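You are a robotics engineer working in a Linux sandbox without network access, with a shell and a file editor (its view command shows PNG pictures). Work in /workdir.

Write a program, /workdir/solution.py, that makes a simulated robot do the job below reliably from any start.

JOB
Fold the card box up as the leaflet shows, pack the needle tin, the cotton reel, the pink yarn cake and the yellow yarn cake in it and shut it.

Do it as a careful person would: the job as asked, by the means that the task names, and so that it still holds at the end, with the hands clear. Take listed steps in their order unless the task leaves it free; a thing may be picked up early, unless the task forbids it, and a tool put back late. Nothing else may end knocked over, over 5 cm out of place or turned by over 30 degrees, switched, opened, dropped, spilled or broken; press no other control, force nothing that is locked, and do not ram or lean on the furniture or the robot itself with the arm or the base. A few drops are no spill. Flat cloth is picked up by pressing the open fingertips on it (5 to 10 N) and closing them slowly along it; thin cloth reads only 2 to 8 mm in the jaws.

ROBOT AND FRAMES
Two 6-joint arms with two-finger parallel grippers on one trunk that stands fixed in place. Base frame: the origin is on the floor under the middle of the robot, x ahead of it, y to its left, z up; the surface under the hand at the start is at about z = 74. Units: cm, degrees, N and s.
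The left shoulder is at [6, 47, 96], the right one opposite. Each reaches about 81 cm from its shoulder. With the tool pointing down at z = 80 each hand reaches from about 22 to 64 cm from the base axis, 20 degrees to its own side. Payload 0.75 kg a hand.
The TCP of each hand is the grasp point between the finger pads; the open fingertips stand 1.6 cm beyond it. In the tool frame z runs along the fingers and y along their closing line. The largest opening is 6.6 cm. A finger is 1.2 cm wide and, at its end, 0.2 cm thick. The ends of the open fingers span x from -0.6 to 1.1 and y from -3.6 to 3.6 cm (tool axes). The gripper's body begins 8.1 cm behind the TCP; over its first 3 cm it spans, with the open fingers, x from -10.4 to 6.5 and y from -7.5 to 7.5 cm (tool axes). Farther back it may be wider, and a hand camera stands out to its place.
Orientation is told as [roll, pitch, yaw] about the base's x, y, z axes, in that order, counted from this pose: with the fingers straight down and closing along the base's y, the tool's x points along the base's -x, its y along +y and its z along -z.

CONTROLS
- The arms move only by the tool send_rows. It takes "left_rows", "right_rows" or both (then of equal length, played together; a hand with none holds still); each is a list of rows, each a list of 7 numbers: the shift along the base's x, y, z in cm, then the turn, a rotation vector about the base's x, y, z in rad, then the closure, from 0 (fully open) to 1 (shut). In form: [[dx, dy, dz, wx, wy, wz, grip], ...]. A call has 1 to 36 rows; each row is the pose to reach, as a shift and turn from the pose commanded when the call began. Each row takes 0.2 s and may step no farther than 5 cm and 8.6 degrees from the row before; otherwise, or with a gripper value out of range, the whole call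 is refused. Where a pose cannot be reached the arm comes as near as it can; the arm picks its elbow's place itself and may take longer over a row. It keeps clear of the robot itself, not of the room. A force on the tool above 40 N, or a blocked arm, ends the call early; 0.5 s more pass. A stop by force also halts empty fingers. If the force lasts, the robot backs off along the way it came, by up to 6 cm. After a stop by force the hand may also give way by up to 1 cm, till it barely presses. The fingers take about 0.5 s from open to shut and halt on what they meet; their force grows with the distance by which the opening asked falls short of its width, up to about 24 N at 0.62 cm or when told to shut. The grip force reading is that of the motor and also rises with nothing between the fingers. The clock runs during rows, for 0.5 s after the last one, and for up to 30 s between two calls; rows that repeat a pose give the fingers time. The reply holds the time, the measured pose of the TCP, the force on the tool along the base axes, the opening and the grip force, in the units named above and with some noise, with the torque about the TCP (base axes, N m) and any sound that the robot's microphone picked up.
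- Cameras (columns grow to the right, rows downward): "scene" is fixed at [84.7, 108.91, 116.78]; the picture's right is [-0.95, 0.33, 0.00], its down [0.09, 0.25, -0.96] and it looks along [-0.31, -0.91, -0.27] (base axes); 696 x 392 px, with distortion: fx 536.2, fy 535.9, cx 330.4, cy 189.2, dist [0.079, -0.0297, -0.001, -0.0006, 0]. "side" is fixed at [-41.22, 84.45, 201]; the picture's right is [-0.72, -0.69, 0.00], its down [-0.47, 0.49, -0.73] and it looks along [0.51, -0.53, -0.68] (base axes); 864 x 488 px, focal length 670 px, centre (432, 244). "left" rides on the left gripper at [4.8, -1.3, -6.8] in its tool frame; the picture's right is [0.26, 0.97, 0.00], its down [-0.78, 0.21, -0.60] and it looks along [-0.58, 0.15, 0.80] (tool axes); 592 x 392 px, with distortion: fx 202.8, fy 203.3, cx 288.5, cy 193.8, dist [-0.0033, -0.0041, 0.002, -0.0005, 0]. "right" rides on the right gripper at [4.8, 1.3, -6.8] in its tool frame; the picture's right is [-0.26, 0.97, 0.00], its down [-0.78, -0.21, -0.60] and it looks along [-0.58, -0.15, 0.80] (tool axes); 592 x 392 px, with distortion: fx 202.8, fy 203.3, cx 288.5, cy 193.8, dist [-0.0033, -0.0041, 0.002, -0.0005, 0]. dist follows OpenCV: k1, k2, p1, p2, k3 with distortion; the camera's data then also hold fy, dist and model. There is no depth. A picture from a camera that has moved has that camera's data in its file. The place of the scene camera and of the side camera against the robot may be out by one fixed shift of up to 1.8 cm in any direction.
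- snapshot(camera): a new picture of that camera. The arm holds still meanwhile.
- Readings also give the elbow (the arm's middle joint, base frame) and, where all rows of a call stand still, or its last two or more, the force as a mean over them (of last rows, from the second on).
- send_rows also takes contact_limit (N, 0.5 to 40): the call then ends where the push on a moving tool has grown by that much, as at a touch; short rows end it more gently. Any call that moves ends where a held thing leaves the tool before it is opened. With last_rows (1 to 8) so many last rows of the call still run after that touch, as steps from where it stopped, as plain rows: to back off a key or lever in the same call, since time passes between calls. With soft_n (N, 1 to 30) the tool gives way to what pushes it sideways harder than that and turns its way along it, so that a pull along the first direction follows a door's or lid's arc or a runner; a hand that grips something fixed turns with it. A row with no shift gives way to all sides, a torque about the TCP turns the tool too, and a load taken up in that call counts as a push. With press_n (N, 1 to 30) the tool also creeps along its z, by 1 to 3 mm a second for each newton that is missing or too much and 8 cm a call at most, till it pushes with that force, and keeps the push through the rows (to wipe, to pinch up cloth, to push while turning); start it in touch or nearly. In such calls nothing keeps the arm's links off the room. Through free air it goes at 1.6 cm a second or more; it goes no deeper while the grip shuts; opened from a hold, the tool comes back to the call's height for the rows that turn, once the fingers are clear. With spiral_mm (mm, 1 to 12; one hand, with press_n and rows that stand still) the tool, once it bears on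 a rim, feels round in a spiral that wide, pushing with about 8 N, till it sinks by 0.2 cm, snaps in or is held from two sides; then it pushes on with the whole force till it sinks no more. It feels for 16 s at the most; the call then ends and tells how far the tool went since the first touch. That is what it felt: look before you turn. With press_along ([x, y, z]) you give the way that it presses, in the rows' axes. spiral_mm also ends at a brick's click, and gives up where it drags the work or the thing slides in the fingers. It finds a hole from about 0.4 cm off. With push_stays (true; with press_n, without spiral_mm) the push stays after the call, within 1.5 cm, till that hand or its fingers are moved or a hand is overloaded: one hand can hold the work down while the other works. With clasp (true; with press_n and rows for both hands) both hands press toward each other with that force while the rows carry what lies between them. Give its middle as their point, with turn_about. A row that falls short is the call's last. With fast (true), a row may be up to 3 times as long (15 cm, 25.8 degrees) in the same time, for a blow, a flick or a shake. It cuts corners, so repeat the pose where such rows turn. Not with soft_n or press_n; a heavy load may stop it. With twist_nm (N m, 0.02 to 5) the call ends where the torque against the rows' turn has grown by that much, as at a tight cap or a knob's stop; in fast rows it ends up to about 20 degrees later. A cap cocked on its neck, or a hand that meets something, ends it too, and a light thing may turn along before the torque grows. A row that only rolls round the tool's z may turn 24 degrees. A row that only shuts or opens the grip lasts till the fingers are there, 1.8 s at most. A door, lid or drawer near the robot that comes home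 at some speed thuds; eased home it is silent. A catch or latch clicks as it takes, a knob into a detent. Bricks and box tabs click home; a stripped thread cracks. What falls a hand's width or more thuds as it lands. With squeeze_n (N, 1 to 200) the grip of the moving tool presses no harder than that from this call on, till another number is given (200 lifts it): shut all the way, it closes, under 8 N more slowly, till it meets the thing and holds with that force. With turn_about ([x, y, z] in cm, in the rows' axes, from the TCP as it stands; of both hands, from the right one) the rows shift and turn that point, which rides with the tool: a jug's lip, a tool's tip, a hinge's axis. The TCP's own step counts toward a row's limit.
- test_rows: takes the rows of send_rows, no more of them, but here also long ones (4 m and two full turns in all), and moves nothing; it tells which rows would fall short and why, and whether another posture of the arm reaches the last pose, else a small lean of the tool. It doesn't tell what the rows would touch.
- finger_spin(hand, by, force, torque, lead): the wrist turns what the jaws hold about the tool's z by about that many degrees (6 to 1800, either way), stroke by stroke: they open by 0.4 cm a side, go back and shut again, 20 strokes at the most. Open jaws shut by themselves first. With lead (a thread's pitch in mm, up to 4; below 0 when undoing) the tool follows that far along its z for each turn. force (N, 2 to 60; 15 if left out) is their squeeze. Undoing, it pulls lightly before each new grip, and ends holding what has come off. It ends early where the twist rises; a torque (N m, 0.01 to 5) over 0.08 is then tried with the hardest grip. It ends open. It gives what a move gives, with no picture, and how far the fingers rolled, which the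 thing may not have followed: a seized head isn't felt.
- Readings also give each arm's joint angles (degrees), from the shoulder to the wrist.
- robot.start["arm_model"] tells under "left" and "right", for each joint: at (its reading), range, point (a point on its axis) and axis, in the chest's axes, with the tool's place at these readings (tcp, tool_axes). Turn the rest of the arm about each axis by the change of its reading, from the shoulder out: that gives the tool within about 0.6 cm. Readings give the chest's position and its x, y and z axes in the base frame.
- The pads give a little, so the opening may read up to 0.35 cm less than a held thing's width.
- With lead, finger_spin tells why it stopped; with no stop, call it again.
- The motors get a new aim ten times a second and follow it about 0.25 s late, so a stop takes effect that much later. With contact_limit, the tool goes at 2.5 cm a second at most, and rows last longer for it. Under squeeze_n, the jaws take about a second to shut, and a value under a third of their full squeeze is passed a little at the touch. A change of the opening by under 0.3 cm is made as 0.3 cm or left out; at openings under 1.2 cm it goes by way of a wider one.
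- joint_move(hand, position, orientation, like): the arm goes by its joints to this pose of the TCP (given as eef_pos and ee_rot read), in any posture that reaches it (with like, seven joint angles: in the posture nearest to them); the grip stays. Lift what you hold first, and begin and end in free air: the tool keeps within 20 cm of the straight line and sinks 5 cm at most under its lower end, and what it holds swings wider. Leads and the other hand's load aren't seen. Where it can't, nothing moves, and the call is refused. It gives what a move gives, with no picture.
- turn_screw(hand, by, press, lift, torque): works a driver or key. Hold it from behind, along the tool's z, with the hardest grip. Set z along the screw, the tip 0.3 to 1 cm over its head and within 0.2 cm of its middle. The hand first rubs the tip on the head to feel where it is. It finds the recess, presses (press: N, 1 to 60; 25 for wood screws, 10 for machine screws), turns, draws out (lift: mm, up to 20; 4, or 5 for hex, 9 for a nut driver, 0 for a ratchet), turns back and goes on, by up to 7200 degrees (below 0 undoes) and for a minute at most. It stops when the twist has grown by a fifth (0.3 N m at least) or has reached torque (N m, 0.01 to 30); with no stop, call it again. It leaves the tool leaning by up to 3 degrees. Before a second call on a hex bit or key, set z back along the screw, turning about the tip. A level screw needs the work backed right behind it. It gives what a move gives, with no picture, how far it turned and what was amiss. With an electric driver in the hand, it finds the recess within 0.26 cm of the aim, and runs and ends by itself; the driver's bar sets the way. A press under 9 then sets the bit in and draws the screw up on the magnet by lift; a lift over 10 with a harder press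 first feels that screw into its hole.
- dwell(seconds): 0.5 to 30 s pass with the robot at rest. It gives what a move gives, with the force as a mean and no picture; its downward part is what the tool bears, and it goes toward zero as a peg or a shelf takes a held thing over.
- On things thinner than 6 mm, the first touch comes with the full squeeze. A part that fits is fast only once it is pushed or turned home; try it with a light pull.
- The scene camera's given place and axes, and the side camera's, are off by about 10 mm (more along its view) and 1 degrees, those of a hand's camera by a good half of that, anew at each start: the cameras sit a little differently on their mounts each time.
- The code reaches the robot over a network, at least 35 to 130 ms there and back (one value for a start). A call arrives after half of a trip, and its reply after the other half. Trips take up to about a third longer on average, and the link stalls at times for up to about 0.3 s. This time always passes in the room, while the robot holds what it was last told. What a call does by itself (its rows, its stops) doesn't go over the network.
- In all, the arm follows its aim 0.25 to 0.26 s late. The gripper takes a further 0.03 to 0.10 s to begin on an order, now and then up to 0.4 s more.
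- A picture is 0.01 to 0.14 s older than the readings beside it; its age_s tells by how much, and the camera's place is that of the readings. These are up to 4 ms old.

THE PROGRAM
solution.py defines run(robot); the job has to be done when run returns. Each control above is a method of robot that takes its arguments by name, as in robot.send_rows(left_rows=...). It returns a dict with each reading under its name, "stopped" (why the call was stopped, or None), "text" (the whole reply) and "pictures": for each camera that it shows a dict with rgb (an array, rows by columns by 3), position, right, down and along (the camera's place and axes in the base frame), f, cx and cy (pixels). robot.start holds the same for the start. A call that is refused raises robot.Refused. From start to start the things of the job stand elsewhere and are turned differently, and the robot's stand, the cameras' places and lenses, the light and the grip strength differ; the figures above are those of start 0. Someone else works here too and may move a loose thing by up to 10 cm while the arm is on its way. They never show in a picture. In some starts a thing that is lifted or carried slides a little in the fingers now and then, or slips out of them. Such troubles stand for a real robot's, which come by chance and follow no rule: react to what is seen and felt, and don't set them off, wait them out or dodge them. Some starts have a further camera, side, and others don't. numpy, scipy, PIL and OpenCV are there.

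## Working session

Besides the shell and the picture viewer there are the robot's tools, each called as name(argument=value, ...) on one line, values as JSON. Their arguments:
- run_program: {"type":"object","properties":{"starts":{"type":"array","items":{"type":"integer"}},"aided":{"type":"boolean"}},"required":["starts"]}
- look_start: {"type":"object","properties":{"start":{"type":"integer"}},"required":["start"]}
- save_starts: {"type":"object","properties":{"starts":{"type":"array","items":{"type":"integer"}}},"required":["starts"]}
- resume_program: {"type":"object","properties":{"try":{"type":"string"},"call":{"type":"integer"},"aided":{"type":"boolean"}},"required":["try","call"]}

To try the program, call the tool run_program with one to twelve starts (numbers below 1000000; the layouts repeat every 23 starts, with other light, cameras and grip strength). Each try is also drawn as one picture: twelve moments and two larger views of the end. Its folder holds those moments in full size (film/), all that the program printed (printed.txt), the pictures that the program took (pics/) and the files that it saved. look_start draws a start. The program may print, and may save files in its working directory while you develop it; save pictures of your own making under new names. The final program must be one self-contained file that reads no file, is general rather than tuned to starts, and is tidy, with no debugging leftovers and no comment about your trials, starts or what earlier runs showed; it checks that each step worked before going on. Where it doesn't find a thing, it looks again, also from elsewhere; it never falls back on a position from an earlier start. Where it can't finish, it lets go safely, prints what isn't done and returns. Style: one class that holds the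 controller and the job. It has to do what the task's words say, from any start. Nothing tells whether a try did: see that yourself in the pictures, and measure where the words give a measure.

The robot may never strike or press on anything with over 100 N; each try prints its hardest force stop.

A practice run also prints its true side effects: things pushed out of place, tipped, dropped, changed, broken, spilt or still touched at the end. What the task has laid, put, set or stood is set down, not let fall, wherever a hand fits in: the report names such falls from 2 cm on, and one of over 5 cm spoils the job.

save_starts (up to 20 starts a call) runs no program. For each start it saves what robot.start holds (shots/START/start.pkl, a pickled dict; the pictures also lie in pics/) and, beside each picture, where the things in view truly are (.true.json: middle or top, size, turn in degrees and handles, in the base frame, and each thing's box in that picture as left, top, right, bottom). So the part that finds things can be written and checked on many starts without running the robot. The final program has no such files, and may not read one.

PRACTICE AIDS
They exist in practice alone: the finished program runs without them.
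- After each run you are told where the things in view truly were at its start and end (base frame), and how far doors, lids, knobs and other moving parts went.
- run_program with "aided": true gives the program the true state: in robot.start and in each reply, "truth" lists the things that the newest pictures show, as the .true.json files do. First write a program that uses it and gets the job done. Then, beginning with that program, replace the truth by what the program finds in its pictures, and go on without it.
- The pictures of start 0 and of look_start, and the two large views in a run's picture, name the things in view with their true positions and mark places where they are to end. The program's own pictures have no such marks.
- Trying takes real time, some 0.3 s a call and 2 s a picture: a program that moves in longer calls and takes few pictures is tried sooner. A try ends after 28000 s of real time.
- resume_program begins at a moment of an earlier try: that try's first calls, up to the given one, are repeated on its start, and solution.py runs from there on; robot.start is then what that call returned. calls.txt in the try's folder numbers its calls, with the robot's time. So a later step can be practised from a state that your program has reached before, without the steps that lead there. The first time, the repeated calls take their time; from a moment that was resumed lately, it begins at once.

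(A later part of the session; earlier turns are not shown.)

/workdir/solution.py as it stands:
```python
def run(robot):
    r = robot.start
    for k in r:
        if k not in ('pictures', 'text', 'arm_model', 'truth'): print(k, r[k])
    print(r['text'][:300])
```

resume_program(try="117_start148", call=143)

```text
start 148: the program ran to its end; ended at 279 s after 0 calls; force stops 0; side effects: pack is still touched; picture: runs/118_start148/film.png
truly, at the start (base frame, cm): card box middle [39.5, -4.7, 74.1], turned 26.0 degrees; needle tin middle [34.4, -43.9, 74.9], turned -5.0 degrees; card box inside top [39.5, -4.6, 74.3], turned 26.0 degrees; cotton reel middle [30.7, -26.4, 75.1], turned 158.0 degrees; pink yarn cake middle [32.2, 38.4, 75.2], turned 127.0 degrees; yellow yarn cake middle [48.1, 39.0, 75.2], turned -121.0 degrees; card box left side middle [29.8, -9.5, 74.1], turned to -0.0 degrees (shut 90.0, open 0.0); card box left front ear middle [34.8, -19.6, 74.1], turned to -0.0 degrees (shut 90.0, open 0.0); card box back wall middle [34.6, 5.5, 74.1], turned to -0.0 degrees (shut 90.0, open 0.0); card box lid middle [29.8, 15.2, 74.1], turned to 0.0 degrees (shut 90.0, open 0.0); card box front wall middle [44.5, -14.9, 74.1], turned to -0.0 degrees (shut 90.0, open 0.0); card box right back ear middle [44.3, 10.1, 74.1], turned to 0.0 degrees (shut 90.0, open 0.0); card box right lid wing middle [38.5, 19.8, 74.1], turned to 0.0 degrees (shut 90.0, open 0.0); card box wall top middle [45.8, -17.6, 74.1], turned to -0.0 degrees (shut 90.0, open 0.0); card box left lid wing middle [20.9, 11.2, 74.1], turned to 0.0 degrees (shut 90.0, open 0.0); card box left back ear middle [24.9, 0.7, 74.1], turned to 0.0 degrees (shut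 90.0, open 0.0)
truly, at the end (base frame, cm): card box middle [39.6, -2.1, 74.1], turned 1.0 degrees; needle tin middle [34.4, -43.9, 74.9], turned -5.0 degrees; card box inside top [39.6, -1.9, 74.3], turned 1.0 degrees; cotton reel middle [40.9, -33.6, 75.1], turned 157.0 degrees; pink yarn cake middle [31.7, 42.0, 75.2], turned 128.0 degrees; yellow yarn cake middle [48.1, 39.0, 75.2], turned -121.0 degrees; card box left side middle [28.8, -2.2, 74.2], turned to 0.2 degrees (shut 90.0, open 0.0); card box right side middle [47.7, -2.0, 76.8], turned to 91.3 degrees (shut 90.0, open 0.0); card box left front ear middle [29.0, -13.5, 74.2], turned to 0.0 degrees (shut 90.0, open 0.0); card box right back ear middle [49.0, 8.9, 76.8], turned to -29.4 degrees (shut 90.0, open 0.0); card box right front ear middle [49.0, -13.0, 76.8], turned to -23.2 degrees (shut 90.0, open 0.0); card box back wall middle [39.5, 9.2, 74.1], turned to 0.1 degrees (shut 90.0, open 0.0); card box front wall middle [39.8, -13.4, 74.2], turned to 0.1 degrees (shut 90.0, open 0.0); card box left back ear middle [28.7, 9.0, 74.2], turned to 0.2 degrees (shut 90.0, open 0.0); card box wall top middle [39.8, -16.4, 74.2], turned to 0.0 degrees (shut 90.0, open 0.0); card box inner wall middle [39.8, -19.4, 74.2], turned to -0.0 degrees (shut 90.0, open 0.0)
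truly, parts that move: card box left side turns from 90 (shut) to 0 (open) degrees: -0 at the start, -0 to 0.2 on the way, 0.2 at the end; card box left front ear turns from 90 (shut) to 0 (open) degrees: -0 at the start, -0 to -0 on the way, 0 at the end; card box back wall turns from 90 (shut) to 0 (open) degrees: -0 at the start, -0 to 0.1 on the way, 0.1 at the end; card box lid turns from 90 (shut) to 0 (open) degrees: 0 at the start, 0 to 0 on the way, 0 at the end; card box front wall turns from 90 (shut) to 0 (open) degrees: -0 at the start, -0 to 0.1 on the way, 0.1 at the end; card box right back ear turns from 90 (shut) to 0 (open) degrees: 0 at the start, -54.4 to 0.2 on the way, -29.4 at the end; card box right lid wing turns from 90 (shut) to 0 (open) degrees: 0 at the start, 0 to 0.3 on the way, 0.3 at the end; card box wall top turns from 90 (shut) to 0 (open) degrees: -0 at the start, -0 to -0 on the way, 0 at the end
stopped None
time_s 279.5
left_eef_pos [44.99, -1.15, 76.8]
left_ee_rot [-2.3, -38.5, -86.5]
left_force [-2.7, -0.6, 17.9]
left_mean force [-2.98, -0.53, 17.98]
left_wrist_torque [-0.14, -0.12, 0.21]
left_opening 0.0
left_grip_force 20.8
left_joint angles [42.4, 54.0, 0.0, 69.2, 47.3, 38.9, -78.1]
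left_elbow [26.48, 28.29, 108.8]
right_eef_pos [28.29, -2.87, 75.69]
right_ee_rot [-7.2, 1.0, 95.5]
right_force [-7.1, -13.1, 6.9]
right_mean force [-6.79, -12.94, 6.5]
right_wrist_torque [0.08, 0.1, 0.01]
right_opening 6.6
right_grip_force 0.0
right_joint angles [65.9, 42.9, 0.0, 85.0, -8.9, 49.8, -24.1]
right_elbow [16.1, -24.41, 113.9]
left joints allow a turn about the tool's z of [90.0, -250.0]
right joints allow a turn about the tool's z of [200.0, -150.0]
chest position [-0.02, 0.01, 95.99]
chest axes [[1.0, 0.0, 0.0004], [0.0, 1.0, 0.0001], [-0.0004, -0.0001, 1.0]]
time_s: 279.5
left_eef_pos: [44.99, -1.15, 76.8]
left_ee_rot: [-2.3, -38.5, -86.5]
left_force: [-2.7, -0.6, 17.9]
left_mean force: [-2.98, -0.53, 17.98]
left_wrist_torque: [-0.14, -0.12, 0.21]
left_opening: 0.0
left_grip_force: 20.8
left_joint angles: [42.4, 54.0, 0.0, 69.2, 47.3, 38.9, -78.1]
left_
```

View /workdir/v/m.png

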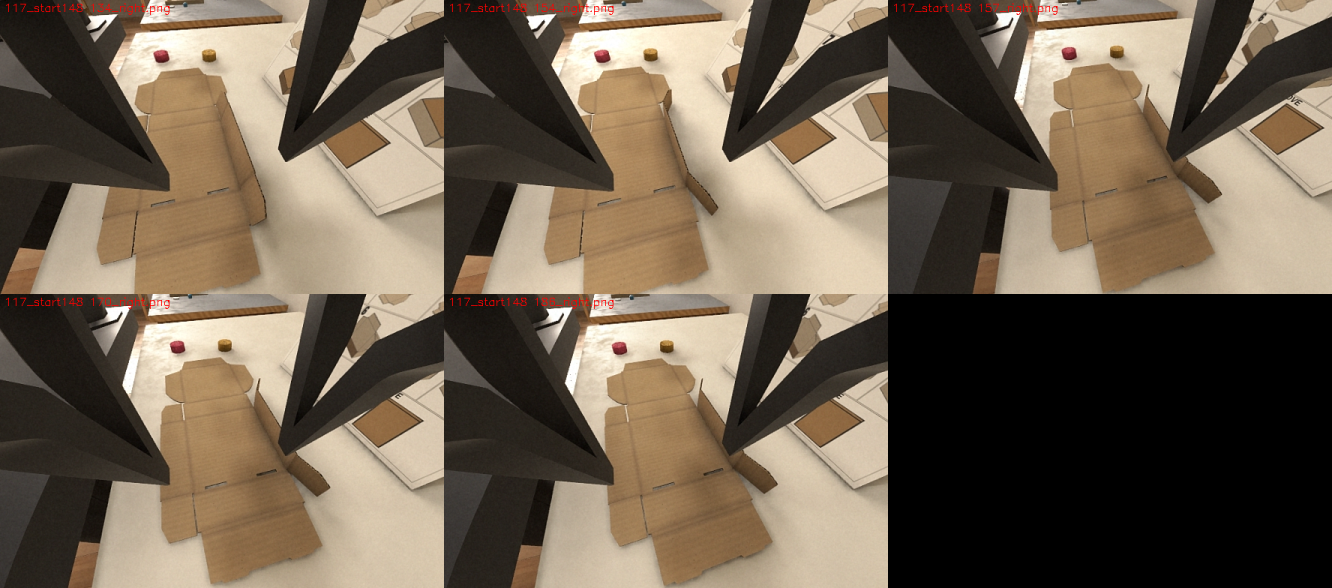

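resume_program(try="117_start148", call=144)

```text
start 148: the program ran to its end; ended at 281 s after 0 calls; force stops 1, the hardest at 40 N; side effects: none; picture: runs/119_start148/film.png
truly, at the start (base frame, cm): card box middle [39.5, -4.7, 74.1], turned 26.0 degrees; needle tin middle [34.4, -43.9, 74.9], turned -5.0 degrees; card box inside top [39.5, -4.6, 74.3], turned 26.0 degrees; cotton reel middle [30.7, -26.4, 75.1], turned 158.0 degrees; pink yarn cake middle [32.2, 38.4, 75.2], turned 127.0 degrees; yellow yarn cake middle [48.1, 39.0, 75.2], turned -121.0 degrees; card box left side middle [29.8, -9.5, 74.1], turned to -0.0 degrees (shut 90.0, open 0.0); card box left front ear middle [34.8, -19.6, 74.1], turned to -0.0 degrees (shut 90.0, open 0.0); card box back wall middle [34.6, 5.5, 74.1], turned to -0.0 degrees (shut 90.0, open 0.0); card box lid middle [29.8, 15.2, 74.1], turned to 0.0 degrees (shut 90.0, open 0.0); card box front wall middle [44.5, -14.9, 74.1], turned to -0.0 degrees (shut 90.0, open 0.0); card box right back ear middle [44.3, 10.1, 74.1], turned to 0.0 degrees (shut 90.0, open 0.0); card box right lid wing middle [38.5, 19.8, 74.1], turned to 0.0 degrees (shut 90.0, open 0.0); card box wall top middle [45.8, -17.6, 74.1], turned to -0.0 degrees (shut 90.0, open 0.0); card box left lid wing middle [20.9, 11.2, 74.1], turned to 0.0 degrees (shut 90.0, open 0.0); card box left back ear middle [24.9, 0.7, 74.1], turned to 0.0 degrees (shut 90.0, open 0.0)
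truly, at the end (base frame, cm): card box middle [40.2, -2.1, 74.1], turned 2.0 degrees; needle tin middle [34.4, -43.9, 74.9], turned -5.0 degrees; card box inside top [40.2, -1.9, 74.3], turned 2.0 degrees; cotton reel middle [40.9, -33.6, 75.1], turned 157.0 degrees; pink yarn cake middle [31.7, 42.0, 75.2], turned 128.0 degrees; yellow yarn cake middle [48.1, 39.0, 75.2], turned -121.0 degrees; card box left side middle [29.4, -2.5, 74.2], turned to 0.3 degrees (shut 90.0, open 0.0); card box right side middle [48.3, -1.7, 76.8], turned to 91.0 degrees (shut 90.0, open 0.0); card box left front ear middle [29.9, -13.7, 74.2], turned to 0.4 degrees (shut 90.0, open 0.0); card box front wall middle [40.7, -13.4, 74.2], turned to 0.6 degrees (shut 90.0, open 0.0); card box back wall middle [39.8, 9.3, 74.2], turned to 0.0 degrees (shut 90.0, open 0.0); card box right back ear middle [49.3, 9.2, 76.8], turned to -29.4 degrees (shut 90.0, open 0.0); card box left back ear middle [29.0, 8.8, 74.2], turned to 0.4 degrees (shut 90.0, open 0.0); card box wall top middle [40.8, -16.4, 74.2], turned to -0.1 degrees (shut 90.0, open 0.0); card box inner wall middle [40.9, -19.3, 74.2], turned to -0.0 degrees (shut 90.0, open 0.0); card box lid middle [39.3, 20.0, 74.2], turned to -0.1 degrees (shut 90.0, open 0.0)
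truly, parts that move: card box left side turns from 90 (shut) to 0 (open) degrees: -0 at the start, -0 to 0.3 on the way, 0.3 at the end; card box left front ear turns from 90 (shut) to 0 (open) degrees: -0 at the start, -0 to 0.4 on the way, 0.4 at the end; card box back wall turns from 90 (shut) to 0 (open) degrees: -0 at the start, -0 to 0.1 on the way, 0 at the end; card box lid turns from 90 (shut) to 0 (open) degrees: 0 at the start, -0.1 to 0 on the way, -0.1 at the end; card box front wall turns from 90 (shut) to 0 (open) degrees: -0 at the start, -0 to 0.6 on the way, 0.6 at the end; card box right back ear turns from 90 (shut) to 0 (open) degrees: 0 at the start, -29.4 to 0 on the way, -29.4 at the end; card box right lid wing turns from 90 (shut) to 0 (open) degrees: 0 at the start, 0 to 0 on the way, 0 at the end; card box wall top turns from 90 (shut) to 0 (open) degrees: -0 at the start, -0.1 to -0 on the way, -0.1 at the end
stopped stopped in row 6 (left hand): the force on the tool passed its limit at 40 N (the readings are from after the stop); the commanded pose is now the measured one
time_s 281.1
left_eef_pos [45.26, -1.03, 76.9]
left_ee_rot [-1.1, -38.3, -87.5]
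left_force [3.3, -2.9, -0.9]
left_mean force [1.9, 3.9, 19.45]
left_wrist_torque [0.01, -0.2, -0.1]
left_opening 0.0
left_grip_force 0.1
left_joint angles [42.3, 53.9, 0.0, 69.1, 46.6, 38.6, -78.3]
left_elbow [26.48, 28.29, 108.9]
right_eef_pos [29.54, -3.14, 75.83]
right_ee_rot [-8.6, 1.8, 96.9]
right_force [2.2, 3.6, -0.2]
right_mean force [-15.91, -5.19, 0.81]
right_wrist_torque [-0.13, 0.0, 0.1]
right_opening 6.6
right_grip_force 0.0
right_joint angles [65.1, 43.1, 0.0, 84.4, -10.8, 50.0, -25.2]
right_elbow [16.5, -24.51, 113.8]
left joints allow a turn about the tool's z of [90.0, -250.0]
right joints allow a turn about the tool's z of [200.0, -150.0]
chest position [0.01, 0.02, 95.99]
chest axes [[1.0, 0.0, 0.0], [0.0, 1.0, 0.0], [0.0, 0.0, 1.0]]
stops so far 1, the hardest at 40 N
stopped in row 6 (left hand) the force on the tool passed its limit at 40 N (the readings are from after the stop); the commanded pose is now the measured one
time_s: 281.1
left_eef_pos: [45.26, -1.03, 76.9]
left_ee_rot: [-1.1, -38.3, -87.5]
left_force: [3.3, -2.9, -0.9]
left_mean force: [1.9, 3.9, 19.45]
left_wrist_torque: [0.01, -0.2, -0.1]
left_opening: 0.0
left_grip_force: 0.1
left_joint angles: [42.3, 53.9, 0.0, 69.1, 46.6, 38.6, -78.3]
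left_elbow: [
```

```bash
cd /workdir; cp main.py solution.py; md5sum solution.py solution_117.py
```

```text
ffdbc72d0925eec459ff4a9c562c5d43  solution.py
ffdbc72d0925eec459ff4a9c562c5d43  solution_117.py
```

run_program(starts=[159,160,161,162,163,164,165,166,168,169,172,190])

```text
start 159: the program ran to its end; ended at 1055 s after 475 calls; force stops 0; side effects: none; picture: runs/120_start159/film.png
truly, at the start (base frame, cm): card box middle [32.4, -4.6, 74.1], turned 13.0 degrees; needle tin middle [48.5, -35.7, 74.9], turned 121.0 degrees; card box inside top [32.3, -4.4, 74.3], turned 13.0 degrees; cotton reel middle [32.7, -36.1, 75.1], turned -59.0 degrees; pink yarn cake middle [40.5, 50.4, 75.2], turned 80.0 degrees; yellow yarn cake middle [36.0, 33.2, 75.2], turned -22.0 degrees; card box right lid wing middle [36.8, 19.5, 74.1], turned to 0.0 degrees (shut 90.0, open 0.0); card box inner wall middle [36.3, -21.4, 74.1], turned to -0.0 degrees (shut 90.0, open 0.0); card box right back ear middle [40.3, 8.8, 74.1], turned to 0.0 degrees (shut 90.0, open 0.0); card box wall top middle [35.6, -18.5, 74.1], turned to -0.0 degrees (shut 90.0, open 0.0); card box front wall middle [34.9, -15.6, 74.1], turned to -0.0 degrees (shut 90.0, open 0.0); card box lid middle [27.3, 17.0, 74.1], turned to 0.0 degrees (shut 90.0, open 0.0); card box back wall middle [29.8, 6.4, 74.1], turned to -0.0 degrees (shut 90.0, open 0.0); card box right front ear middle [45.4, -13.1, 74.1], turned to -0.0 degrees (shut 90.0, open 0.0); card box left front ear middle [24.4, -18.0, 74.1], turned to -0.0 degrees (shut 90.0, open 0.0); card box lid flap middle [25.0, 27.0, 74.1], turned to 0.0 degrees (shut 90.0, open 0.0)
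truly, at the end (base frame, cm): card box middle [40.1, 0.1, 74.1], turned 1.0 degrees; needle tin middle [37.5, -3.4, 75.2], turned -179.0 degrees; card box inside top [40.1, 0.3, 74.3], turned 1.0 degrees; cotton reel middle [44.2, -2.7, 75.4], turned -80.0 degrees; pink yarn cake middle [36.9, 2.9, 75.5], turned 76.0 degrees; yellow yarn cake middle [43.6, 3.1, 75.5], turned -10.0 degrees; card box wall top middle [40.2, -8.2, 79.5], turned to 82.7 degrees (shut 90.0, open 0.0); card box front wall middle [40.2, -8.6, 76.8], turned to 89.5 degrees (shut 90.0, open 0.0); card box inner wall middle [40.2, -7.8, 76.9], turned to 96.5 degrees (shut 90.0, open 0.0); card box lid flap middle [40.2, -7.4, 77.2], turned to 87.2 degrees (shut 90.0, open 0.0); card box right front ear middle [45.4, -8.1, 76.8], turned to 89.6 degrees (shut 90.0, open 0.0); card box left front ear middle [35.0, -8.3, 76.8], turned to 89.6 degrees (shut 90.0, open 0.0); card box lid middle [40.0, 0.8, 79.4], turned to 92.6 degrees (shut 90.0, open 0.0); card box back wall middle [39.9, 8.9, 76.8], turned to 87.7 degrees (shut 90.0, open 0.0); card box right back ear middle [45.2, 8.6, 76.8], turned to 89.5 degrees (shut 90.0, open 0.0); card box left back ear middle [34.7, 8.4, 76.8], turned to 89.5 degrees (shut 90.0, open 0.0)
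truly, parts that move: card box right lid wing turns from 90 (shut) to 0 (open) degrees: 0 at the start, 0 to 163.1 on the way, 94.3 at the end; card box inner wall turns from 90 (shut) to 0 (open) degrees: -0 at the start, -0 to 109.2 on the way, 96.5 at the end; card box right back ear turns from 90 (shut) to 0 (open) degrees: 0 at the start, -44.6 to 155 on the way, 89.5 at the end; card box wall top turns from 90 (shut) to 0 (open) degrees: -0 at the start, -0 to 97.6 on the way, 82.7 at the end; card box front wall turns from 90 (shut) to 0 (open) degrees: -0 at the start, -0.1 to 90.5 on the way, 89.5 at the end; card box lid turns from 90 (shut) to 0 (open) degrees: 0 at the start, -1.6 to 92.6 on the way, 92.6 at the end; card box back wall turns from 90 (shut) to 0 (open) degrees: -0 at the start, -0.8 to 90.5 on the way, 87.7 at the end; card box right front ear turns from 90 (shut) to 0 (open) degrees: -0 at the start, -41.9 to 154.9 on the way, 89.6 at the end
The box is folded, packed and shut.

start 160: the program ran to its end; ended at 1056 s after 498 calls; force stops 0; side effects: none; picture: runs/120_start160/film.png
truly, at the start (base frame, cm): card box middle [37.8, -3.7, 74.1], turned 6.0 degrees; needle tin middle [51.7, -31.6, 74.9], turned 37.0 degrees; card box inside top [37.8, -3.5, 74.3], turned 6.0 degrees; cotton reel middle [25.4, -32.7, 75.1], turned 152.0 degrees; pink yarn cake middle [54.2, 33.6, 75.2], turned -103.0 degrees; yellow yarn cake middle [45.9, 42.2, 75.2], turned -101.0 degrees; card box left front ear middle [28.3, -16.0, 74.1], turned to -0.0 degrees (shut 90.0, open 0.0); card box front wall middle [39.1, -14.9, 74.1], turned to -0.0 degrees (shut 90.0, open 0.0); card box wall top middle [39.4, -17.9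, 74.1], turned to -0.0 degrees (shut 90.0, open 0.0); card box left side middle [27.1, -4.8, 74.1], turned to -0.0 degrees (shut 90.0, open 0.0); card box inner wall middle [39.7, -20.8, 74.1], turned to -0.0 degrees (shut 90.0, open 0.0); card box right front ear middle [49.8, -13.7, 74.1], turned to -0.0 degrees (shut 90.0, open 0.0); card box lid middle [35.4, 18.3, 74.1], turned to 0.0 degrees (shut 90.0, open 0.0); card box right side middle [48.6, -2.5, 74.1], turned to -0.0 degrees (shut 90.0, open 0.0); card box lid flap middle [34.3, 28.6, 74.1], turned to 0.0 degrees (shut 90.0, open 0.0); card box right lid wing middle [45.1, 19.7, 74.1], turned to 0.0 degrees (shut 90.0, open 0.0)
truly, at the end (base frame, cm): card box middle [39.7, -0.3, 74.1], turned 0.0 degrees; needle tin middle [36.8, -3.6, 75.2], turned -179.0 degrees; card box inside top [39.7, -0.1, 74.3], turned 0.0 degrees; cotton reel middle [43.9, -3.3, 75.4], turned 101.0 degrees; pink yarn cake middle [36.7, 2.6, 75.5], turned -107.0 degrees; yellow yarn cake middle [43.0, 2.8, 75.5], turned -94.0 degrees; card box wall top middle [39.7, -8.7, 79.5], turned to 86.0 degrees (shut 90.0, open 0.0); card box front wall middle [39.8, -9.0, 76.8], turned to 89.5 degrees (shut 90.0, open 0.0); card box inner wall middle [39.7, -8.3, 76.9], turned to 93.2 degrees (shut 90.0, open 0.0); card box lid flap middle [39.7, -7.8, 77.2], turned to 87.2 degrees (shut 90.0, open 0.0); card box left front ear middle [34.5, -8.7, 76.8], turned to 89.6 degrees (shut 90.0, open 0.0); card box right front ear middle [45.0, -8.6, 76.8], turned to 89.6 degrees (shut 90.0, open 0.0); card box lid middle [39.7, 0.4, 79.4], turned to 92.6 degrees (shut 90.0, open 0.0); card box back wall middle [39.7, 8.5, 76.8], turned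 to 87.7 degrees (shut 90.0, open 0.0); card box left back ear middle [34.4, 8.0, 76.8], turned to 89.5 degrees (shut 90.0, open 0.0); card box right back ear middle [44.9, 8.1, 76.8], turned to 89.5 degrees (shut 90.0, open 0.0)
truly, parts that move: card box left front ear turns from 90 (shut) to 0 (open) degrees: -0 at the start, -63.1 to 155.8 on the way, 89.6 at the end; card box front wall turns from 90 (shut) to 0 (open) degrees: -0 at the start, -0.1 to 90.5 on the way, 89.5 at the end; card box wall top turns from 90 (shut) to 0 (open) degrees: -0 at the start, -0.1 to 97.6 on the way, 86 at the end; card box left side turns from 90 (shut) to 0 (open) degrees: -0 at the start, -0 to 156.2 on the way, 89.9 at the end; card box inner wall turns from 90 (shut) to 0 (open) degrees: -0 at the start, -0.1 to 109.5 on the way, 93.2 at the end; card box right front ear turns from 90 (shut) to 0 (open) degrees: -0 at the start, -47.5 to 155 on the way, 89.6 at the end; card box lid turns from 90 (shut) to 0 (open) degrees: 0 at the start, -1.4 to 92.6 on the way, 92.6 at the end; card box right side turns from 90 (shut) to 0 (open) degrees: -0 at the start, -0 to 152.2 on the way, 90 at the end
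The box is folded, packed and shut.

start 161: the program ran to its end; ended at 1067 s after 486 calls; force stops 0; side effects: none; picture: runs/120_start161/film.png
truly, at the start (base frame, cm): card box middle [43.7, -12.0, 74.1], turned 3.0 degrees; needle tin middle [60.7, -34.7, 74.9], turned 4.0 degrees; card box inside top [43.7, -11.8, 74.3], turned 3.0 degrees; cotton reel middle [46.2, -46.2, 75.1], turned 86.0 degrees; pink yarn cake middle [65.2, 21.0, 75.2], turned 3.0 degrees; yellow yarn cake middle [64.8, 30.6, 75.2], turned 90.0 degrees; card box left lid wing middle [32.6, 9.9, 74.1], turned to 0.0 degrees (shut 90.0, open 0.0); card box left back ear middle [32.3, -1.4, 74.1], turned to 0.0 degrees (shut 90.0, open 0.0); card box lid middle [42.4, 10.1, 74.1], turned to 0.0 degrees (shut 90.0, open 0.0); card box back wall middle [43.1, -0.7, 74.1], turned to -0.0 degrees (shut 90.0, open 0.0); card box inner wall middle [44.7, -29.2, 74.1], turned to -0.0 degrees (shut 90.0, open 0.0); card box wall top middle [44.6, -26.3, 74.1], turned to -0.0 degrees (shut 90.0, open 0.0); card box lid flap middle [41.8, 20.4, 74.1], turned to 0.0 degrees (shut 90.0, open 0.0); card box front wall middle [44.4, -23.3, 74.1], turned to -0.0 degrees (shut 90.0, open 0.0); card box right lid wing middle [52.1, 11.0, 74.1], turned to 0.0 degrees (shut 90.0, open 0.0); card box left side middle [32.9, -12.6, 74.1], turned to -0.0 degrees (shut 90.0, open 0.0)
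truly, at the end (base frame, cm): card box middle [39.8, -0.1, 74.1], turned 0.0 degrees; needle tin middle [36.9, -3.4, 75.2], turned -1.0 degrees; cotton reel middle [43.8, -3.0, 75.4], turned 81.0 degrees; pink yarn cake middle [34.9, 2.4, 75.5], turned 28.0 degrees; yellow yarn cake middle [43.0, 2.5, 75.5], turned 103.0 degrees; card box wall top middle [39.7, -8.4, 79.5], turned to 86.5 degrees (shut 90.0, open 0.0); card box front wall middle [39.7, -8.7, 76.8], turned to 89.5 degrees (shut 90.0, open 0.0); card box lid flap middle [39.7, -7.6, 77.3], turned to 87.4 degrees (shut 90.0, open 0.0); card box inner wall middle [39.7, -8.0, 76.9], turned to 92.7 degrees (shut 90.0, open 0.0); card box left front ear middle [34.5, -8.4, 76.8], turned to 89.6 degrees (shut 90.0, open 0.0); card box right front ear middle [44.9, -8.4, 76.7], turned to 89.6 degrees (shut 90.0, open 0.0); card box lid middle [39.8, 0.7, 79.4], turned to 92.3 degrees (shut 90.0, open 0.0); card box back wall middle [39.8, 8.7, 76.8], turned to 87.6 degrees (shut 90.0, open 0.0); card box left back ear middle [34.6, 8.3, 76.8], turned to 89.7 degrees (shut 90.0, open 0.0); card box right back ear middle [45.0, 8.3, 76.7], turned to 89.5 degrees (shut 90.0, open 0.0); card box left lid wing middle [32.2, 0.4, 77.4], turned to 93.5 degrees (shut 90.0, open 0.0)
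truly, parts that move: card box left lid wing turns from 90 (shut) to 0 (open) degrees: 0 at the start, 0 to 160.9 on the way, 93.5 at the end; card box left back ear turns from 90 (shut) to 0 (open) degrees: 0 at the start, -58.1 to 155.6 on the way, 89.7 at the end; card box lid turns from 90 (shut) to 0 (open) degrees: 0 at the start, -1.5 to 92.3 on the way, 92.3 at the end; card box back wall turns from 90 (shut) to 0 (open) degrees: -0 at the start, -1 to 90.5 on the way, 87.6 at the end; card box inner wall turns from 90 (shut) to 0 (open) degrees: -0 at the start, -0 to 109.9 on the way, 92.7 at the end; card box wall top turns from 90 (shut) to 0 (open) degrees: -0 at the start, -0.1 to 98.6 on the way, 86.5 at the end; card box lid flap turns from 90 (shut) to 0 (open) degrees: 0 at the start, 0 to 131.3 on the way, 87.4 at the end; card box front wall turns from 90 (shut) to 0 (open) degrees: -0 at the start, -0.1 to 90.5 on the way, 89.5 at the end
The box is folded, packed and shut.

start 162: the program ran to its end; ended at 1082 s after 510 calls; force stops 0; side effects: none; picture: runs/120_start162/film.png
truly, at the start (base frame, cm): card box middle [37.2, -12.1, 74.1], turned -26.0 degrees; needle tin middle [63.1, -44.8, 74.9], turned 88.0 degrees; card box inside top [37.2, -12.0, 74.3], turned -26.0 degrees; cotton reel middle [29.5, -53.0, 75.1], turned 71.0 degrees; pink yarn cake middle [29.4, 35.9, 75.2], turned -159.0 degrees; yellow yarn cake middle [49.2, 31.1, 75.2], turned 105.0 degrees; card box right front ear middle [41.9, -27.0, 74.1], turned to -0.0 degrees (shut 90.0, open 0.0); card box left back ear middle [32.4, 2.7, 74.1], turned to 0.0 degrees (shut 90.0, open 0.0); card box left lid wing middle [38.3, 12.3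, 74.1], turned to 0.0 degrees (shut 90.0, open 0.0); card box wall top middle [30.8, -25.0, 74.1], turned to -0.0 degrees (shut 90.0, open 0.0); card box inner wall middle [29.5, -27.6, 74.1], turned to -0.0 degrees (shut 90.0, open 0.0); card box front wall middle [32.2, -22.3, 74.1], turned to -0.0 degrees (shut 90.0, open 0.0); card box back wall middle [42.2, -2.0, 74.1], turned to -0.0 degrees (shut 90.0, open 0.0); card box lid middle [46.9, 7.7, 74.1], turned to 0.0 degrees (shut 90.0, open 0.0); card box right side middle [46.9, -16.9, 74.1], turned to -0.0 degrees (shut 90.0, open 0.0); card box left side middle [27.5, -7.4, 74.1], turned to -0.0 degrees (shut 90.0, open 0.0)
truly, at the end (base frame, cm): card box middle [39.6, -0.5, 74.1], turned -1.0 degrees; needle tin middle [36.5, -3.8, 75.2], turned -2.0 degrees; card box inside top [39.6, -0.3, 74.3], turned -1.0 degrees; pink yarn cake middle [36.7, 2.2, 75.5], turned -148.0 degrees; yellow yarn cake middle [43.0, 1.9, 75.5], turned 110.0 degrees; card box wall top middle [39.4, -8.8, 79.5], turned to 86.4 degrees (shut 90.0, open 0.0); card box front wall middle [39.4, -9.1, 76.8], turned to 89.5 degrees (shut 90.0, open 0.0); card box inner wall middle [39.4, -8.4, 76.9], turned to 92.8 degrees (shut 90.0, open 0.0); card box lid flap middle [39.4, -8.0, 77.2], turned to 87.3 degrees (shut 90.0, open 0.0); card box right front ear middle [44.6, -8.9, 76.8], turned to 89.6 degrees (shut 90.0, open 0.0); card box lid middle [39.6, 0.2, 79.4], turned to 92.5 degrees (shut 90.0, open 0.0); card box back wall middle [39.8, 8.3, 76.8], turned to 87.7 degrees (shut 90.0, open 0.0); card box right back ear middle [44.9, 7.8, 76.8], turned to 89.6 degrees (shut 90.0, open 0.0); card box left back ear middle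 [34.5, 8.0, 76.8], turned to 89.5 degrees (shut 90.0, open 0.0); card box left lid wing middle [32.2, 0.1, 77.4], turned to 97.3 degrees (shut 90.0, open 0.0); card box right lid wing middle [47.1, -0.2, 77.4], turned to 96.6 degrees (shut 90.0, open 0.0)
truly, parts that move: card box right front ear turns from 90 (shut) to 0 (open) degrees: -0 at the start, -48.3 to 155.4 on the way, 89.6 at the end; card box left back ear turns from 90 (shut) to 0 (open) degrees: 0 at the start, -58.1 to 156 on the way, 89.5 at the end; card box left lid wing turns from 90 (shut) to 0 (open) degrees: 0 at the start, 0 to 163.9 on the way, 97.3 at the end; card box wall top turns from 90 (shut) to 0 (open) degrees: -0 at the start, -0.1 to 97.8 on the way, 86.4 at the end; card box inner wall turns from 90 (shut) to 0 (open) degrees: -0 at the start, -0 to 110.1 on the way, 92.8 at the end; card box front wall turns from 90 (shut) to 0 (open) degrees: -0 at the start, -0.1 to 90.5 on the way, 89.5 at the end; card box back wall turns from 90 (shut) to 0 (open) degrees: -0 at the start, -0.7 to 90.5 on the way, 87.7 at the end; card box lid turns from 90 (shut) to 0 (open) degrees: 0 at the start, -1.4 to 92.5 on the way, 92.5 at the end
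The box is folded, packed and shut.

start 163: the program ran to its end; ended at 1134 s after 528 calls; force stops 0; side effects: none; picture: runs/120_start163/film.png
truly, at the start (base frame, cm): card box middle [33.6, -9.8, 74.1], turned -33.0 degrees; needle tin middle [41.6, -38.2, 74.9], turned 164.0 degrees; card box inside top [33.7, -9.7, 74.3], turned -33.0 degrees; cotton reel middle [43.4, -31.2, 75.1], turned 33.0 degrees; pink yarn cake middle [24.9, 36.3, 75.2], turned 159.0 degrees; yellow yarn cake middle [58.9, 34.7, 75.2], turned -163.0 degrees; card box left lid wing middle [37.5, 14.4, 74.1], turned to 0.0 degrees (shut 90.0, open 0.0); card box lid middle [45.6, 8.8, 74.1], turned to 0.0 degrees (shut 90.0, open 0.0); card box lid flap middle [51.1, 17.5, 74.1], turned to 0.0 degrees (shut 90.0, open 0.0); card box left back ear middle [30.6, 5.5, 74.1], turned to 0.0 degrees (shut 90.0, open 0.0); card box front wall middle [27.5, -19.4, 74.1], turned to -0.0 degrees (shut 90.0, open 0.0); card box back wall middle [39.7, -0.3, 74.1], turned to -0.0 degrees (shut 90.0, open 0.0); card box wall top middle [25.9, -21.9, 74.1], turned to -0.0 degrees (shut 90.0, open 0.0); card box right side middle [42.7, -15.7, 74.1], turned to -0.0 degrees (shut 90.0, open 0.0); card box left side middle [24.5, -4.0, 74.1], turned to -0.0 degrees (shut 90.0, open 0.0); card box right front ear middle [36.6, -25.1, 74.1], turned to -0.0 degrees (shut 90.0, open 0.0)
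truly, at the end (base frame, cm): card box middle [39.5, -1.1, 74.1], turned -1.0 degrees; needle tin middle [37.0, -4.6, 75.2], turned 179.0 degrees; cotton reel middle [43.7, -4.2, 75.4], turned -36.0 degrees; pink yarn cake middle [36.2, 1.7, 75.5], turned 168.0 degrees; yellow yarn cake middle [43.1, 1.5, 75.5], turned -151.0 degrees; card box wall top middle [39.3, -9.5, 79.5], turned to 86.1 degrees (shut 90.0, open 0.0); card box front wall middle [39.3, -9.8, 76.8], turned to 89.5 degrees (shut 90.0, open 0.0); card box inner wall middle [39.3, -9.1, 76.9], turned to 93.1 degrees (shut 90.0, open 0.0); card box lid flap middle [39.3, -8.7, 77.2], turned to 87.3 degrees (shut 90.0, open 0.0); card box left front ear middle [34.1, -9.4, 76.8], turned to 89.6 degrees (shut 90.0, open 0.0); card box right front ear middle [44.5, -9.6, 76.8], turned to 89.6 degrees (shut 90.0, open 0.0); card box lid middle [39.5, -0.4, 79.4], turned to 92.4 degrees (shut 90.0, open 0.0); card box back wall middle [39.6, 7.6, 76.8], turned to 87.7 degrees (shut 90.0, open 0.0); card box left back ear middle [34.4, 7.3, 76.8], turned to 89.8 degrees (shut 90.0, open 0.0); card box left lid wing middle [32.0, -0.6, 77.4], turned to 97.5 degrees (shut 90.0, open 0.0); card box right lid wing middle [46.9, -0.9, 77.4], turned to 97.1 degrees (shut 90.0, open 0.0)
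truly, parts that move: card box left lid wing turns from 90 (shut) to 0 (open) degrees: 0 at the start, 0 to 164.2 on the way, 97.5 at the end; card box lid turns from 90 (shut) to 0 (open) degrees: 0 at the start, -1.5 to 92.4 on the way, 92.4 at the end; card box lid flap turns from 90 (shut) to 0 (open) degrees: 0 at the start, 0 to 130 on the way, 87.3 at the end; card box left back ear turns from 90 (shut) to 0 (open) degrees: 0 at the start, -68 to 156.1 on the way, 89.8 at the end; card box front wall turns from 90 (shut) to 0 (open) degrees: -0 at the start, -0.1 to 90.5 on the way, 89.5 at the end; card box back wall turns from 90 (shut) to 0 (open) degrees: -0 at the start, -0.7 to 90.5 on the way, 87.7 at the end; card box wall top turns from 90 (shut) to 0 (open) degrees: -0 at the start, -0 to 98 on the way, 86.1 at the end; card box right side turns from 90 (shut) to 0 (open) degrees: -0 at the start, -0 to 152.8 on the way, 90.8 at the end
The box is folded, packed and shut.

start 164: the program ran to its end; ended at 1082 s after 492 calls; force stops 0; side effects: none; picture: runs/120_start164/film.png
truly, at the start (base frame, cm): card box middle [35.4, -10.5, 74.1], turned -29.0 degrees; needle tin middle [54.4, -44.3, 74.9], turned -45.0 degrees; card box inside top [35.5, -10.4, 74.3], turned -29.0 degrees; cotton reel middle [23.6, -45.3, 75.1], turned -12.0 degrees; pink yarn cake middle [62.4, 29.5, 75.2], turned -52.0 degrees; yellow yarn cake middle [32.9, 36.5, 75.2], turned 48.0 degrees; card box right front ear middle [39.3, -25.6, 74.1], turned to -0.0 degrees (shut 90.0, open 0.0); card box front wall middle [29.8, -20.4, 74.1], turned to -0.0 degrees (shut 90.0, open 0.0); card box wall top middle [28.3, -23.0, 74.1],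 turned to -0.0 degrees (shut 90.0, open 0.0); card box left back ear middle [31.5, 4.6, 74.1], turned to 0.0 degrees (shut 90.0, open 0.0); card box right side middle [44.8, -15.8, 74.1], turned to -0.0 degrees (shut 90.0, open 0.0); card box inner wall middle [26.9, -25.5, 74.1], turned to -0.0 degrees (shut 90.0, open 0.0); card box back wall middle [41.0, -0.6, 74.1], turned to -0.0 degrees (shut 90.0, open 0.0); card box left lid wing middle [37.9, 13.9, 74.1], turned to 0.0 degrees (shut 90.0, open 0.0); card box left side middle [26.0, -5.2, 74.1], turned to -0.0 degrees (shut 90.0, open 0.0); card box lid middle [46.3, 8.8, 74.1], turned to 0.0 degrees (shut 90.0, open 0.0)
truly, at the end (base frame, cm): card box middle [39.0, 0.2, 74.1], turned 1.0 degrees; needle tin middle [36.6, -3.4, 75.2], turned 1.0 degrees; card box inside top [39.0, 0.4, 74.3], turned 1.0 degrees; cotton reel middle [43.6, -2.7, 75.4], turned -16.0 degrees; pink yarn cake middle [35.6, 3.0, 75.5], turned -54.0 degrees; yellow yarn cake middle [42.5, 3.0, 75.5], turned 58.0 degrees; card box wall top middle [39.1, -8.2, 79.5], turned to 85.6 degrees (shut 90.0, open 0.0); card box front wall middle [39.1, -8.5, 76.8], turned to 89.5 degrees (shut 90.0, open 0.0); card box inner wall middle [39.1, -7.8, 76.9], turned to 93.6 degrees (shut 90.0, open 0.0); card box lid flap middle [39.1, -7.3, 77.2], turned to 87.3 degrees (shut 90.0, open 0.0); card box right front ear middle [44.3, -8.1, 76.8], turned to 89.6 degrees (shut 90.0, open 0.0); card box left front ear middle [33.9, -8.2, 76.8], turned to 89.6 degrees (shut 90.0, open 0.0); card box lid middle [39.0, 0.9, 79.4], turned to 92.4 degrees (shut 90.0, open 0.0); card box back wall middle [38.9, 9.0, 76.8], turned to 87.6 degrees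 (shut 90.0, open 0.0); card box right back ear middle [44.1, 8.6, 76.8], turned to 89.5 degrees (shut 90.0, open 0.0); card box left back ear middle [33.6, 8.5, 76.8], turned to 89.6 degrees (shut 90.0, open 0.0)
truly, parts that move: card box right front ear turns from 90 (shut) to 0 (open) degrees: -0 at the start, -49.1 to 155.1 on the way, 89.6 at the end; card box front wall turns from 90 (shut) to 0 (open) degrees: -0 at the start, -0.1 to 90.5 on the way, 89.5 at the end; card box wall top turns from 90 (shut) to 0 (open) degrees: -0 at the start, -0.1 to 97.7 on the way, 85.6 at the end; card box left back ear turns from 90 (shut) to 0 (open) degrees: 0 at the start, -41.3 to 155.8 on the way, 89.6 at the end; card box right side turns from 90 (shut) to 0 (open) degrees: -0 at the start, -0 to 153.2 on the way, 90 at the end; card box inner wall turns from 90 (shut) to 0 (open) degrees: -0 at the start, -0 to 109.6 on the way, 93.6 at the end; card box back wall turns from 90 (shut) to 0 (open) degrees: -0 at the start, -0.7 to 90.5 on the way, 87.6 at the end; card box left lid wing turns from 90 (shut) to 0 (open) degrees: 0 at the start, 0 to 160.8 on the way, 95.2 at the end
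The box is folded, packed and shut.

start 165: the program ran to its end; ended at 1122 s after 520 calls; force stops 0; side effects: none; picture: runs/120_start165/film.png
truly, at the start (base frame, cm): card box middle [46.9, -14.5, 74.1], turned 6.0 degrees; needle tin middle [45.5, -46.3, 74.9], turned 17.0 degrees; card box inside top [46.8, -14.3, 74.3], turned 6.0 degrees; cotton reel middle [29.3, -47.2, 75.1], turned -135.0 degrees; pink yarn cake middle [39.2, 30.6, 75.2], turned 61.0 degrees; yellow yarn cake middle [64.1, 23.2, 75.2], turned -98.0 degrees; card box left front ear middle [37.3, -26.8, 74.1], turned to -0.0 degrees (shut 90.0, open 0.0); card box inner wall middle [48.7, -31.6, 74.1], turned to -0.0 degrees (shut 90.0, open 0.0); card box wall top middle [48.4, -28.7, 74.1], turned to -0.0 degrees (shut 90.0, open 0.0); card box left lid wing middle [34.7, 6.8, 74.1], turned to 0.0 degrees (shut 90.0, open 0.0); card box front wall middle [48.1, -25.7, 74.1], turned to -0.0 degrees (shut 90.0, open 0.0); card box left back ear middle [34.9, -4.5, 74.1], turned to 0.0 degrees (shut 90.0, open 0.0); card box lid middle [44.5, 7.5, 74.1], turned to 0.0 degrees (shut 90.0, open 0.0); card box back wall middle [45.6, -3.2, 74.1], turned to -0.0 degrees (shut 90.0, open 0.0); card box left side middle [36.1, -15.6, 74.1], turned to -0.0 degrees (shut 90.0, open 0.0); card box lid flap middle [43.4, 17.8, 74.1], turned to 0.0 degrees (shut 90.0, open 0.0)
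truly, at the end (base frame, cm): card box middle [39.2, -0.6, 74.1], turned 0.0 degrees; needle tin middle [36.6, -4.1, 75.2], turned 0.0 degrees; card box inside top [39.2, -0.4, 74.3], turned 0.0 degrees; cotton reel middle [43.6, -3.7, 75.4], turned -134.0 degrees; pink yarn cake middle [36.4, 2.4, 75.5], turned 69.0 degrees; yellow yarn cake middle [41.2, 2.2, 75.5], turned -80.0 degrees; card box wall top middle [39.2, -8.9, 79.5], turned to 85.8 degrees (shut 90.0, open 0.0); card box front wall middle [39.2, -9.3, 76.8], turned to 89.5 degrees (shut 90.0, open 0.0); card box inner wall middle [39.2, -8.6, 76.9], turned to 93.4 degrees (shut 90.0, open 0.0); card box lid flap middle [39.2, -8.1, 77.2], turned to 87.2 degrees (shut 90.0, open 0.0); card box left front ear middle [34.0, -8.9, 76.8], turned to 89.6 degrees (shut 90.0, open 0.0); card box right front ear middle [44.4, -8.9, 76.8], turned to 89.6 degrees (shut 90.0, open 0.0); card box lid middle [39.2, 0.1, 79.4], turned to 92.5 degrees (shut 90.0, open 0.0); card box back wall middle [39.2, 8.2, 76.8], turned to 87.7 degrees (shut 90.0, open 0.0); card box right back ear middle [44.4, 7.8, 76.8], turned to 89.6 degrees (shut 90.0, open 0.0); card box left back ear middle [34.0, 7.7, 76.8], turned to 89.8 degrees (shut 90.0, open 0.0)
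truly, parts that move: card box left front ear turns from 90 (shut) to 0 (open) degrees: -0 at the start, -68.3 to 155.4 on the way, 89.6 at the end; card box inner wall turns from 90 (shut) to 0 (open) degrees: -0 at the start, -0 to 109.7 on the way, 93.4 at the end; card box wall top turns from 90 (shut) to 0 (open) degrees: -0 at the start, -0.1 to 97.5 on the way, 85.8 at the end; card box left lid wing turns from 90 (shut) to 0 (open) degrees: 0 at the start, 0 to 162.5 on the way, 96.5 at the end; card box front wall turns from 90 (shut) to 0 (open) degrees: -0 at the start, -0.1 to 90.5 on the way, 89.5 at the end; card box left back ear turns from 90 (shut) to 0 (open) degrees: 0 at the start, -68.2 to 156.5 on the way, 89.8 at the end; card box lid turns from 90 (shut) to 0 (open) degrees: 0 at the start, -1.5 to 92.5 on the way, 92.5 at the end; card box back wall turns from 90 (shut) to 0 (open) degrees: -0 at the start, -0.5 to 90.5 on the way, 87.7 at the end
The box is folded, packed and shut.

start 166: the program ran to its end; ended at 1058 s after 491 calls; force stops 0; side effects: none; picture: runs/120_start166/film.png
truly, at the start (base frame, cm): card box middle [39.2, -5.4, 74.1], turned 1.0 degrees; needle tin middle [43.2, -33.1, 74.9], turned -23.0 degrees; card box inside top [39.2, -5.3, 74.3], turned 1.0 degrees; cotton reel middle [59.0, -24.3, 75.1], turned -43.0 degrees; pink yarn cake middle [40.4, 35.3, 75.2], turned -104.0 degrees; yellow yarn cake middle [54.2, 32.4, 75.2], turned 89.0 degrees; card box front wall middle [39.4, -16.8, 74.1], turned to -0.0 degrees (shut 90.0, open 0.0); card box wall top middle [39.4, -19.8, 74.1], turned to -0.0 degrees (shut 90.0, open 0.0); card box inner wall middle [39.5, -22.7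, 74.1], turned to -0.0 degrees (shut 90.0, open 0.0); card box left front ear middle [28.6, -16.9, 74.1], turned to -0.0 degrees (shut 90.0, open 0.0); card box right front ear middle [50.2, -16.5, 74.1], turned to -0.0 degrees (shut 90.0, open 0.0); card box left lid wing middle [29.1, 16.9, 74.1], turned to 0.0 degrees (shut 90.0, open 0.0); card box left side middle [28.4, -5.6, 74.1], turned to -0.0 degrees (shut 90.0, open 0.0); card box lid middle [38.9, 16.7, 74.1], turned to 0.0 degrees (shut 90.0, open 0.0); card box left back ear middle [28.2, 5.6, 74.1], turned to 0.0 degrees (shut 90.0, open 0.0); card box right side middle [50.0, -5.3, 74.1], turned to -0.0 degrees (shut 90.0, open 0.0)
truly, at the end (base frame, cm): card box middle [39.4, -0.2, 74.1], turned 0.0 degrees; needle tin middle [37.0, -3.6, 75.2], turned 0.0 degrees; card box inside top [39.4, 0.0, 74.3], turned 0.0 degrees; cotton reel middle [42.6, -3.1, 75.4], turned -58.0 degrees; pink yarn cake middle [36.2, 2.5, 75.5], turned -97.0 degrees; yellow yarn cake middle [42.7, 2.5, 75.5], turned 95.0 degrees; card box wall top middle [39.4, -8.5, 79.5], turned to 86.1 degrees (shut 90.0, open 0.0); card box front wall middle [39.4, -8.9, 76.8], turned to 89.5 degrees (shut 90.0, open 0.0); card box lid flap middle [39.4, -7.7, 77.3], turned to 87.6 degrees (shut 90.0, open 0.0); card box inner wall middle [39.4, -8.2, 76.9], turned to 93.1 degrees (shut 90.0, open 0.0); card box left front ear middle [34.1, -8.5, 76.8], turned to 89.6 degrees (shut 90.0, open 0.0); card box right front ear middle [44.6, -8.5, 76.8], turned to 89.6 degrees (shut 90.0, open 0.0); card box lid middle [39.4, 0.5, 79.5], turned to 92.1 degrees (shut 90.0, open 0.0); card box back wall middle [39.4, 8.6, 76.8], turned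 to 87.6 degrees (shut 90.0, open 0.0); card box left back ear middle [34.1, 8.1, 76.8], turned to 89.7 degrees (shut 90.0, open 0.0); card box right back ear middle [44.6, 8.2, 76.8], turned to 89.6 degrees (shut 90.0, open 0.0)
truly, parts that move: card box front wall turns from 90 (shut) to 0 (open) degrees: -0 at the start, -0.1 to 90.5 on the way, 89.5 at the end; card box wall top turns from 90 (shut) to 0 (open) degrees: -0 at the start, -0.1 to 97.7 on the way, 86.1 at the end; card box inner wall turns from 90 (shut) to 0 (open) degrees: -0 at the start, -0 to 109.7 on the way, 93.1 at the end; card box left front ear turns from 90 (shut) to 0 (open) degrees: -0 at the start, -56.5 to 155.4 on the way, 89.6 at the end; card box right front ear turns from 90 (shut) to 0 (open) degrees: -0 at the start, -50.1 to 155.2 on the way, 89.6 at the end; card box left lid wing turns from 90 (shut) to 0 (open) degrees: 0 at the start, 0 to 160.6 on the way, 95.1 at the end; card box left side turns from 90 (shut) to 0 (open) degrees: -0 at the start, -0 to 154.2 on the way, 89.9 at the end; card box lid turns from 90 (shut) to 0 (open) degrees: 0 at the start, -1.5 to 92.1 on the way, 92.1 at the end
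The box is folded, packed and shut.

start 168: the program ran to its end; ended at 1077 s after 504 calls; force stops 0; side effects: none; picture: runs/120_start168/film.png
truly, at the start (base frame, cm): card box middle [44.6, 0.3, 74.1], turned 165.0 degrees; needle tin middle [41.3, -40.2, 74.9], turned -38.0 degrees; card box inside top [44.6, 0.1, 74.3], turned 165.0 degrees; cotton reel middle [61.6, -49.1, 75.1], turned -64.0 degrees; pink yarn cake middle [56.4, 37.5, 75.2], turned -92.0 degrees; yellow yarn cake middle [36.2, 40.5, 75.2], turned -41.0 degrees; card box right front ear middle [37.0, 13.9, 74.1], turned to -0.0 degrees (shut 90.0, open 0.0); card box right side middle [34.1, 3.0, 74.1], turned to -0.0 degrees (shut 90.0, open 0.0); card box front wall middle [47.5, 11.2, 74.1], turned to -0.0 degrees (shut 90.0, open 0.0); card box wall top middle [48.2, 14.1, 74.1], turned to -0.0 degrees (shut 90.0, open 0.0); card box inner wall middle [49.0, 17.0, 74.1], turned to -0.0 degrees (shut 90.0, open 0.0); card box right lid wing middle [29.5, -19.0, 74.1], turned to 0.0 degrees (shut 90.0, open 0.0); card box right back ear middle [31.3, -7.9, 74.1], turned to 0.0 degrees (shut 90.0, open 0.0); card box lid middle [39.0, -21.1, 74.1], turned to 0.0 degrees (shut 90.0, open 0.0); card box back wall middle [41.7, -10.7, 74.1], turned to -0.0 degrees (shut 90.0, open 0.0); card box lid flap middle [36.4, -31.1, 74.1], turned to 0.0 degrees (shut 90.0, open 0.0)
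truly, at the end (base frame, cm): card box middle [39.4, 0.6, 74.1], turned -179.0 degrees; needle tin middle [37.2, -2.9, 75.2], turned 1.0 degrees; card box inside top [39.4, 0.4, 74.3], turned -179.0 degrees; cotton reel middle [43.7, -2.3, 75.4], turned -59.0 degrees; pink yarn cake middle [36.6, 3.2, 75.5], turned -80.0 degrees; yellow yarn cake middle [42.8, 3.5, 75.5], turned -28.0 degrees; card box wall top middle [39.3, 8.9, 79.5], turned to 84.6 degrees (shut 90.0, open 0.0); card box front wall middle [39.2, 9.3, 76.8], turned to 89.5 degrees (shut 90.0, open 0.0); card box inner wall middle [39.3, 8.6, 76.9], turned to 94.6 degrees (shut 90.0, open 0.0); card box lid flap middle [39.3, 8.1, 77.2], turned to 87.2 degrees (shut 90.0, open 0.0); card box right front ear middle [34.0, 8.8, 76.8], turned to 89.6 degrees (shut 90.0, open 0.0); card box left front ear middle [44.5, 9.1, 76.8], turned to 89.6 degrees (shut 90.0, open 0.0); card box lid middle [39.5, -0.1, 79.4], turned to 92.6 degrees (shut 90.0, open 0.0); card box back wall middle [39.6, -8.2, 76.8], turned to 87.7 degrees (shut 90.0, open 0.0); card box right back ear middle [34.4, -7.9, 76.8], turned to 89.6 degrees (shut 90.0, open 0.0); card box left back ear middle [44.8, -7.6, 76.8], turned to 89.7 degrees (shut 90.0, open 0.0)
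truly, parts that move: card box right front ear turns from 90 (shut) to 0 (open) degrees: -0 at the start, -58 to 156.2 on the way, 89.6 at the end; card box right side turns from 90 (shut) to 0 (open) degrees: -0 at the start, -0 to 154.6 on the way, 89.9 at the end; card box front wall turns from 90 (shut) to 0 (open) degrees: -0 at the start, -0.1 to 90.5 on the way, 89.5 at the end; card box wall top turns from 90 (shut) to 0 (open) degrees: -0 at the start, -0 to 97.6 on the way, 84.6 at the end; card box inner wall turns from 90 (shut) to 0 (open) degrees: -0 at the start, -0 to 109.6 on the way, 94.6 at the end; card box right lid wing turns from 90 (shut) to 0 (open) degrees: 0 at the start, 0 to 162.8 on the way, 96.6 at the end; card box right back ear turns from 90 (shut) to 0 (open) degrees: 0 at the start, -58 to 156 on the way, 89.6 at the end; card box lid turns from 90 (shut) to 0 (open) degrees: 0 at the start, -1.7 to 92.6 on the way, 92.6 at the end
The box is folded, packed and shut.

start 169: the program ran to its end; ended at 1032 s after 487 calls; force stops 1, the hardest at 48 N; side effects: none; picture: runs/120_start169/film.png
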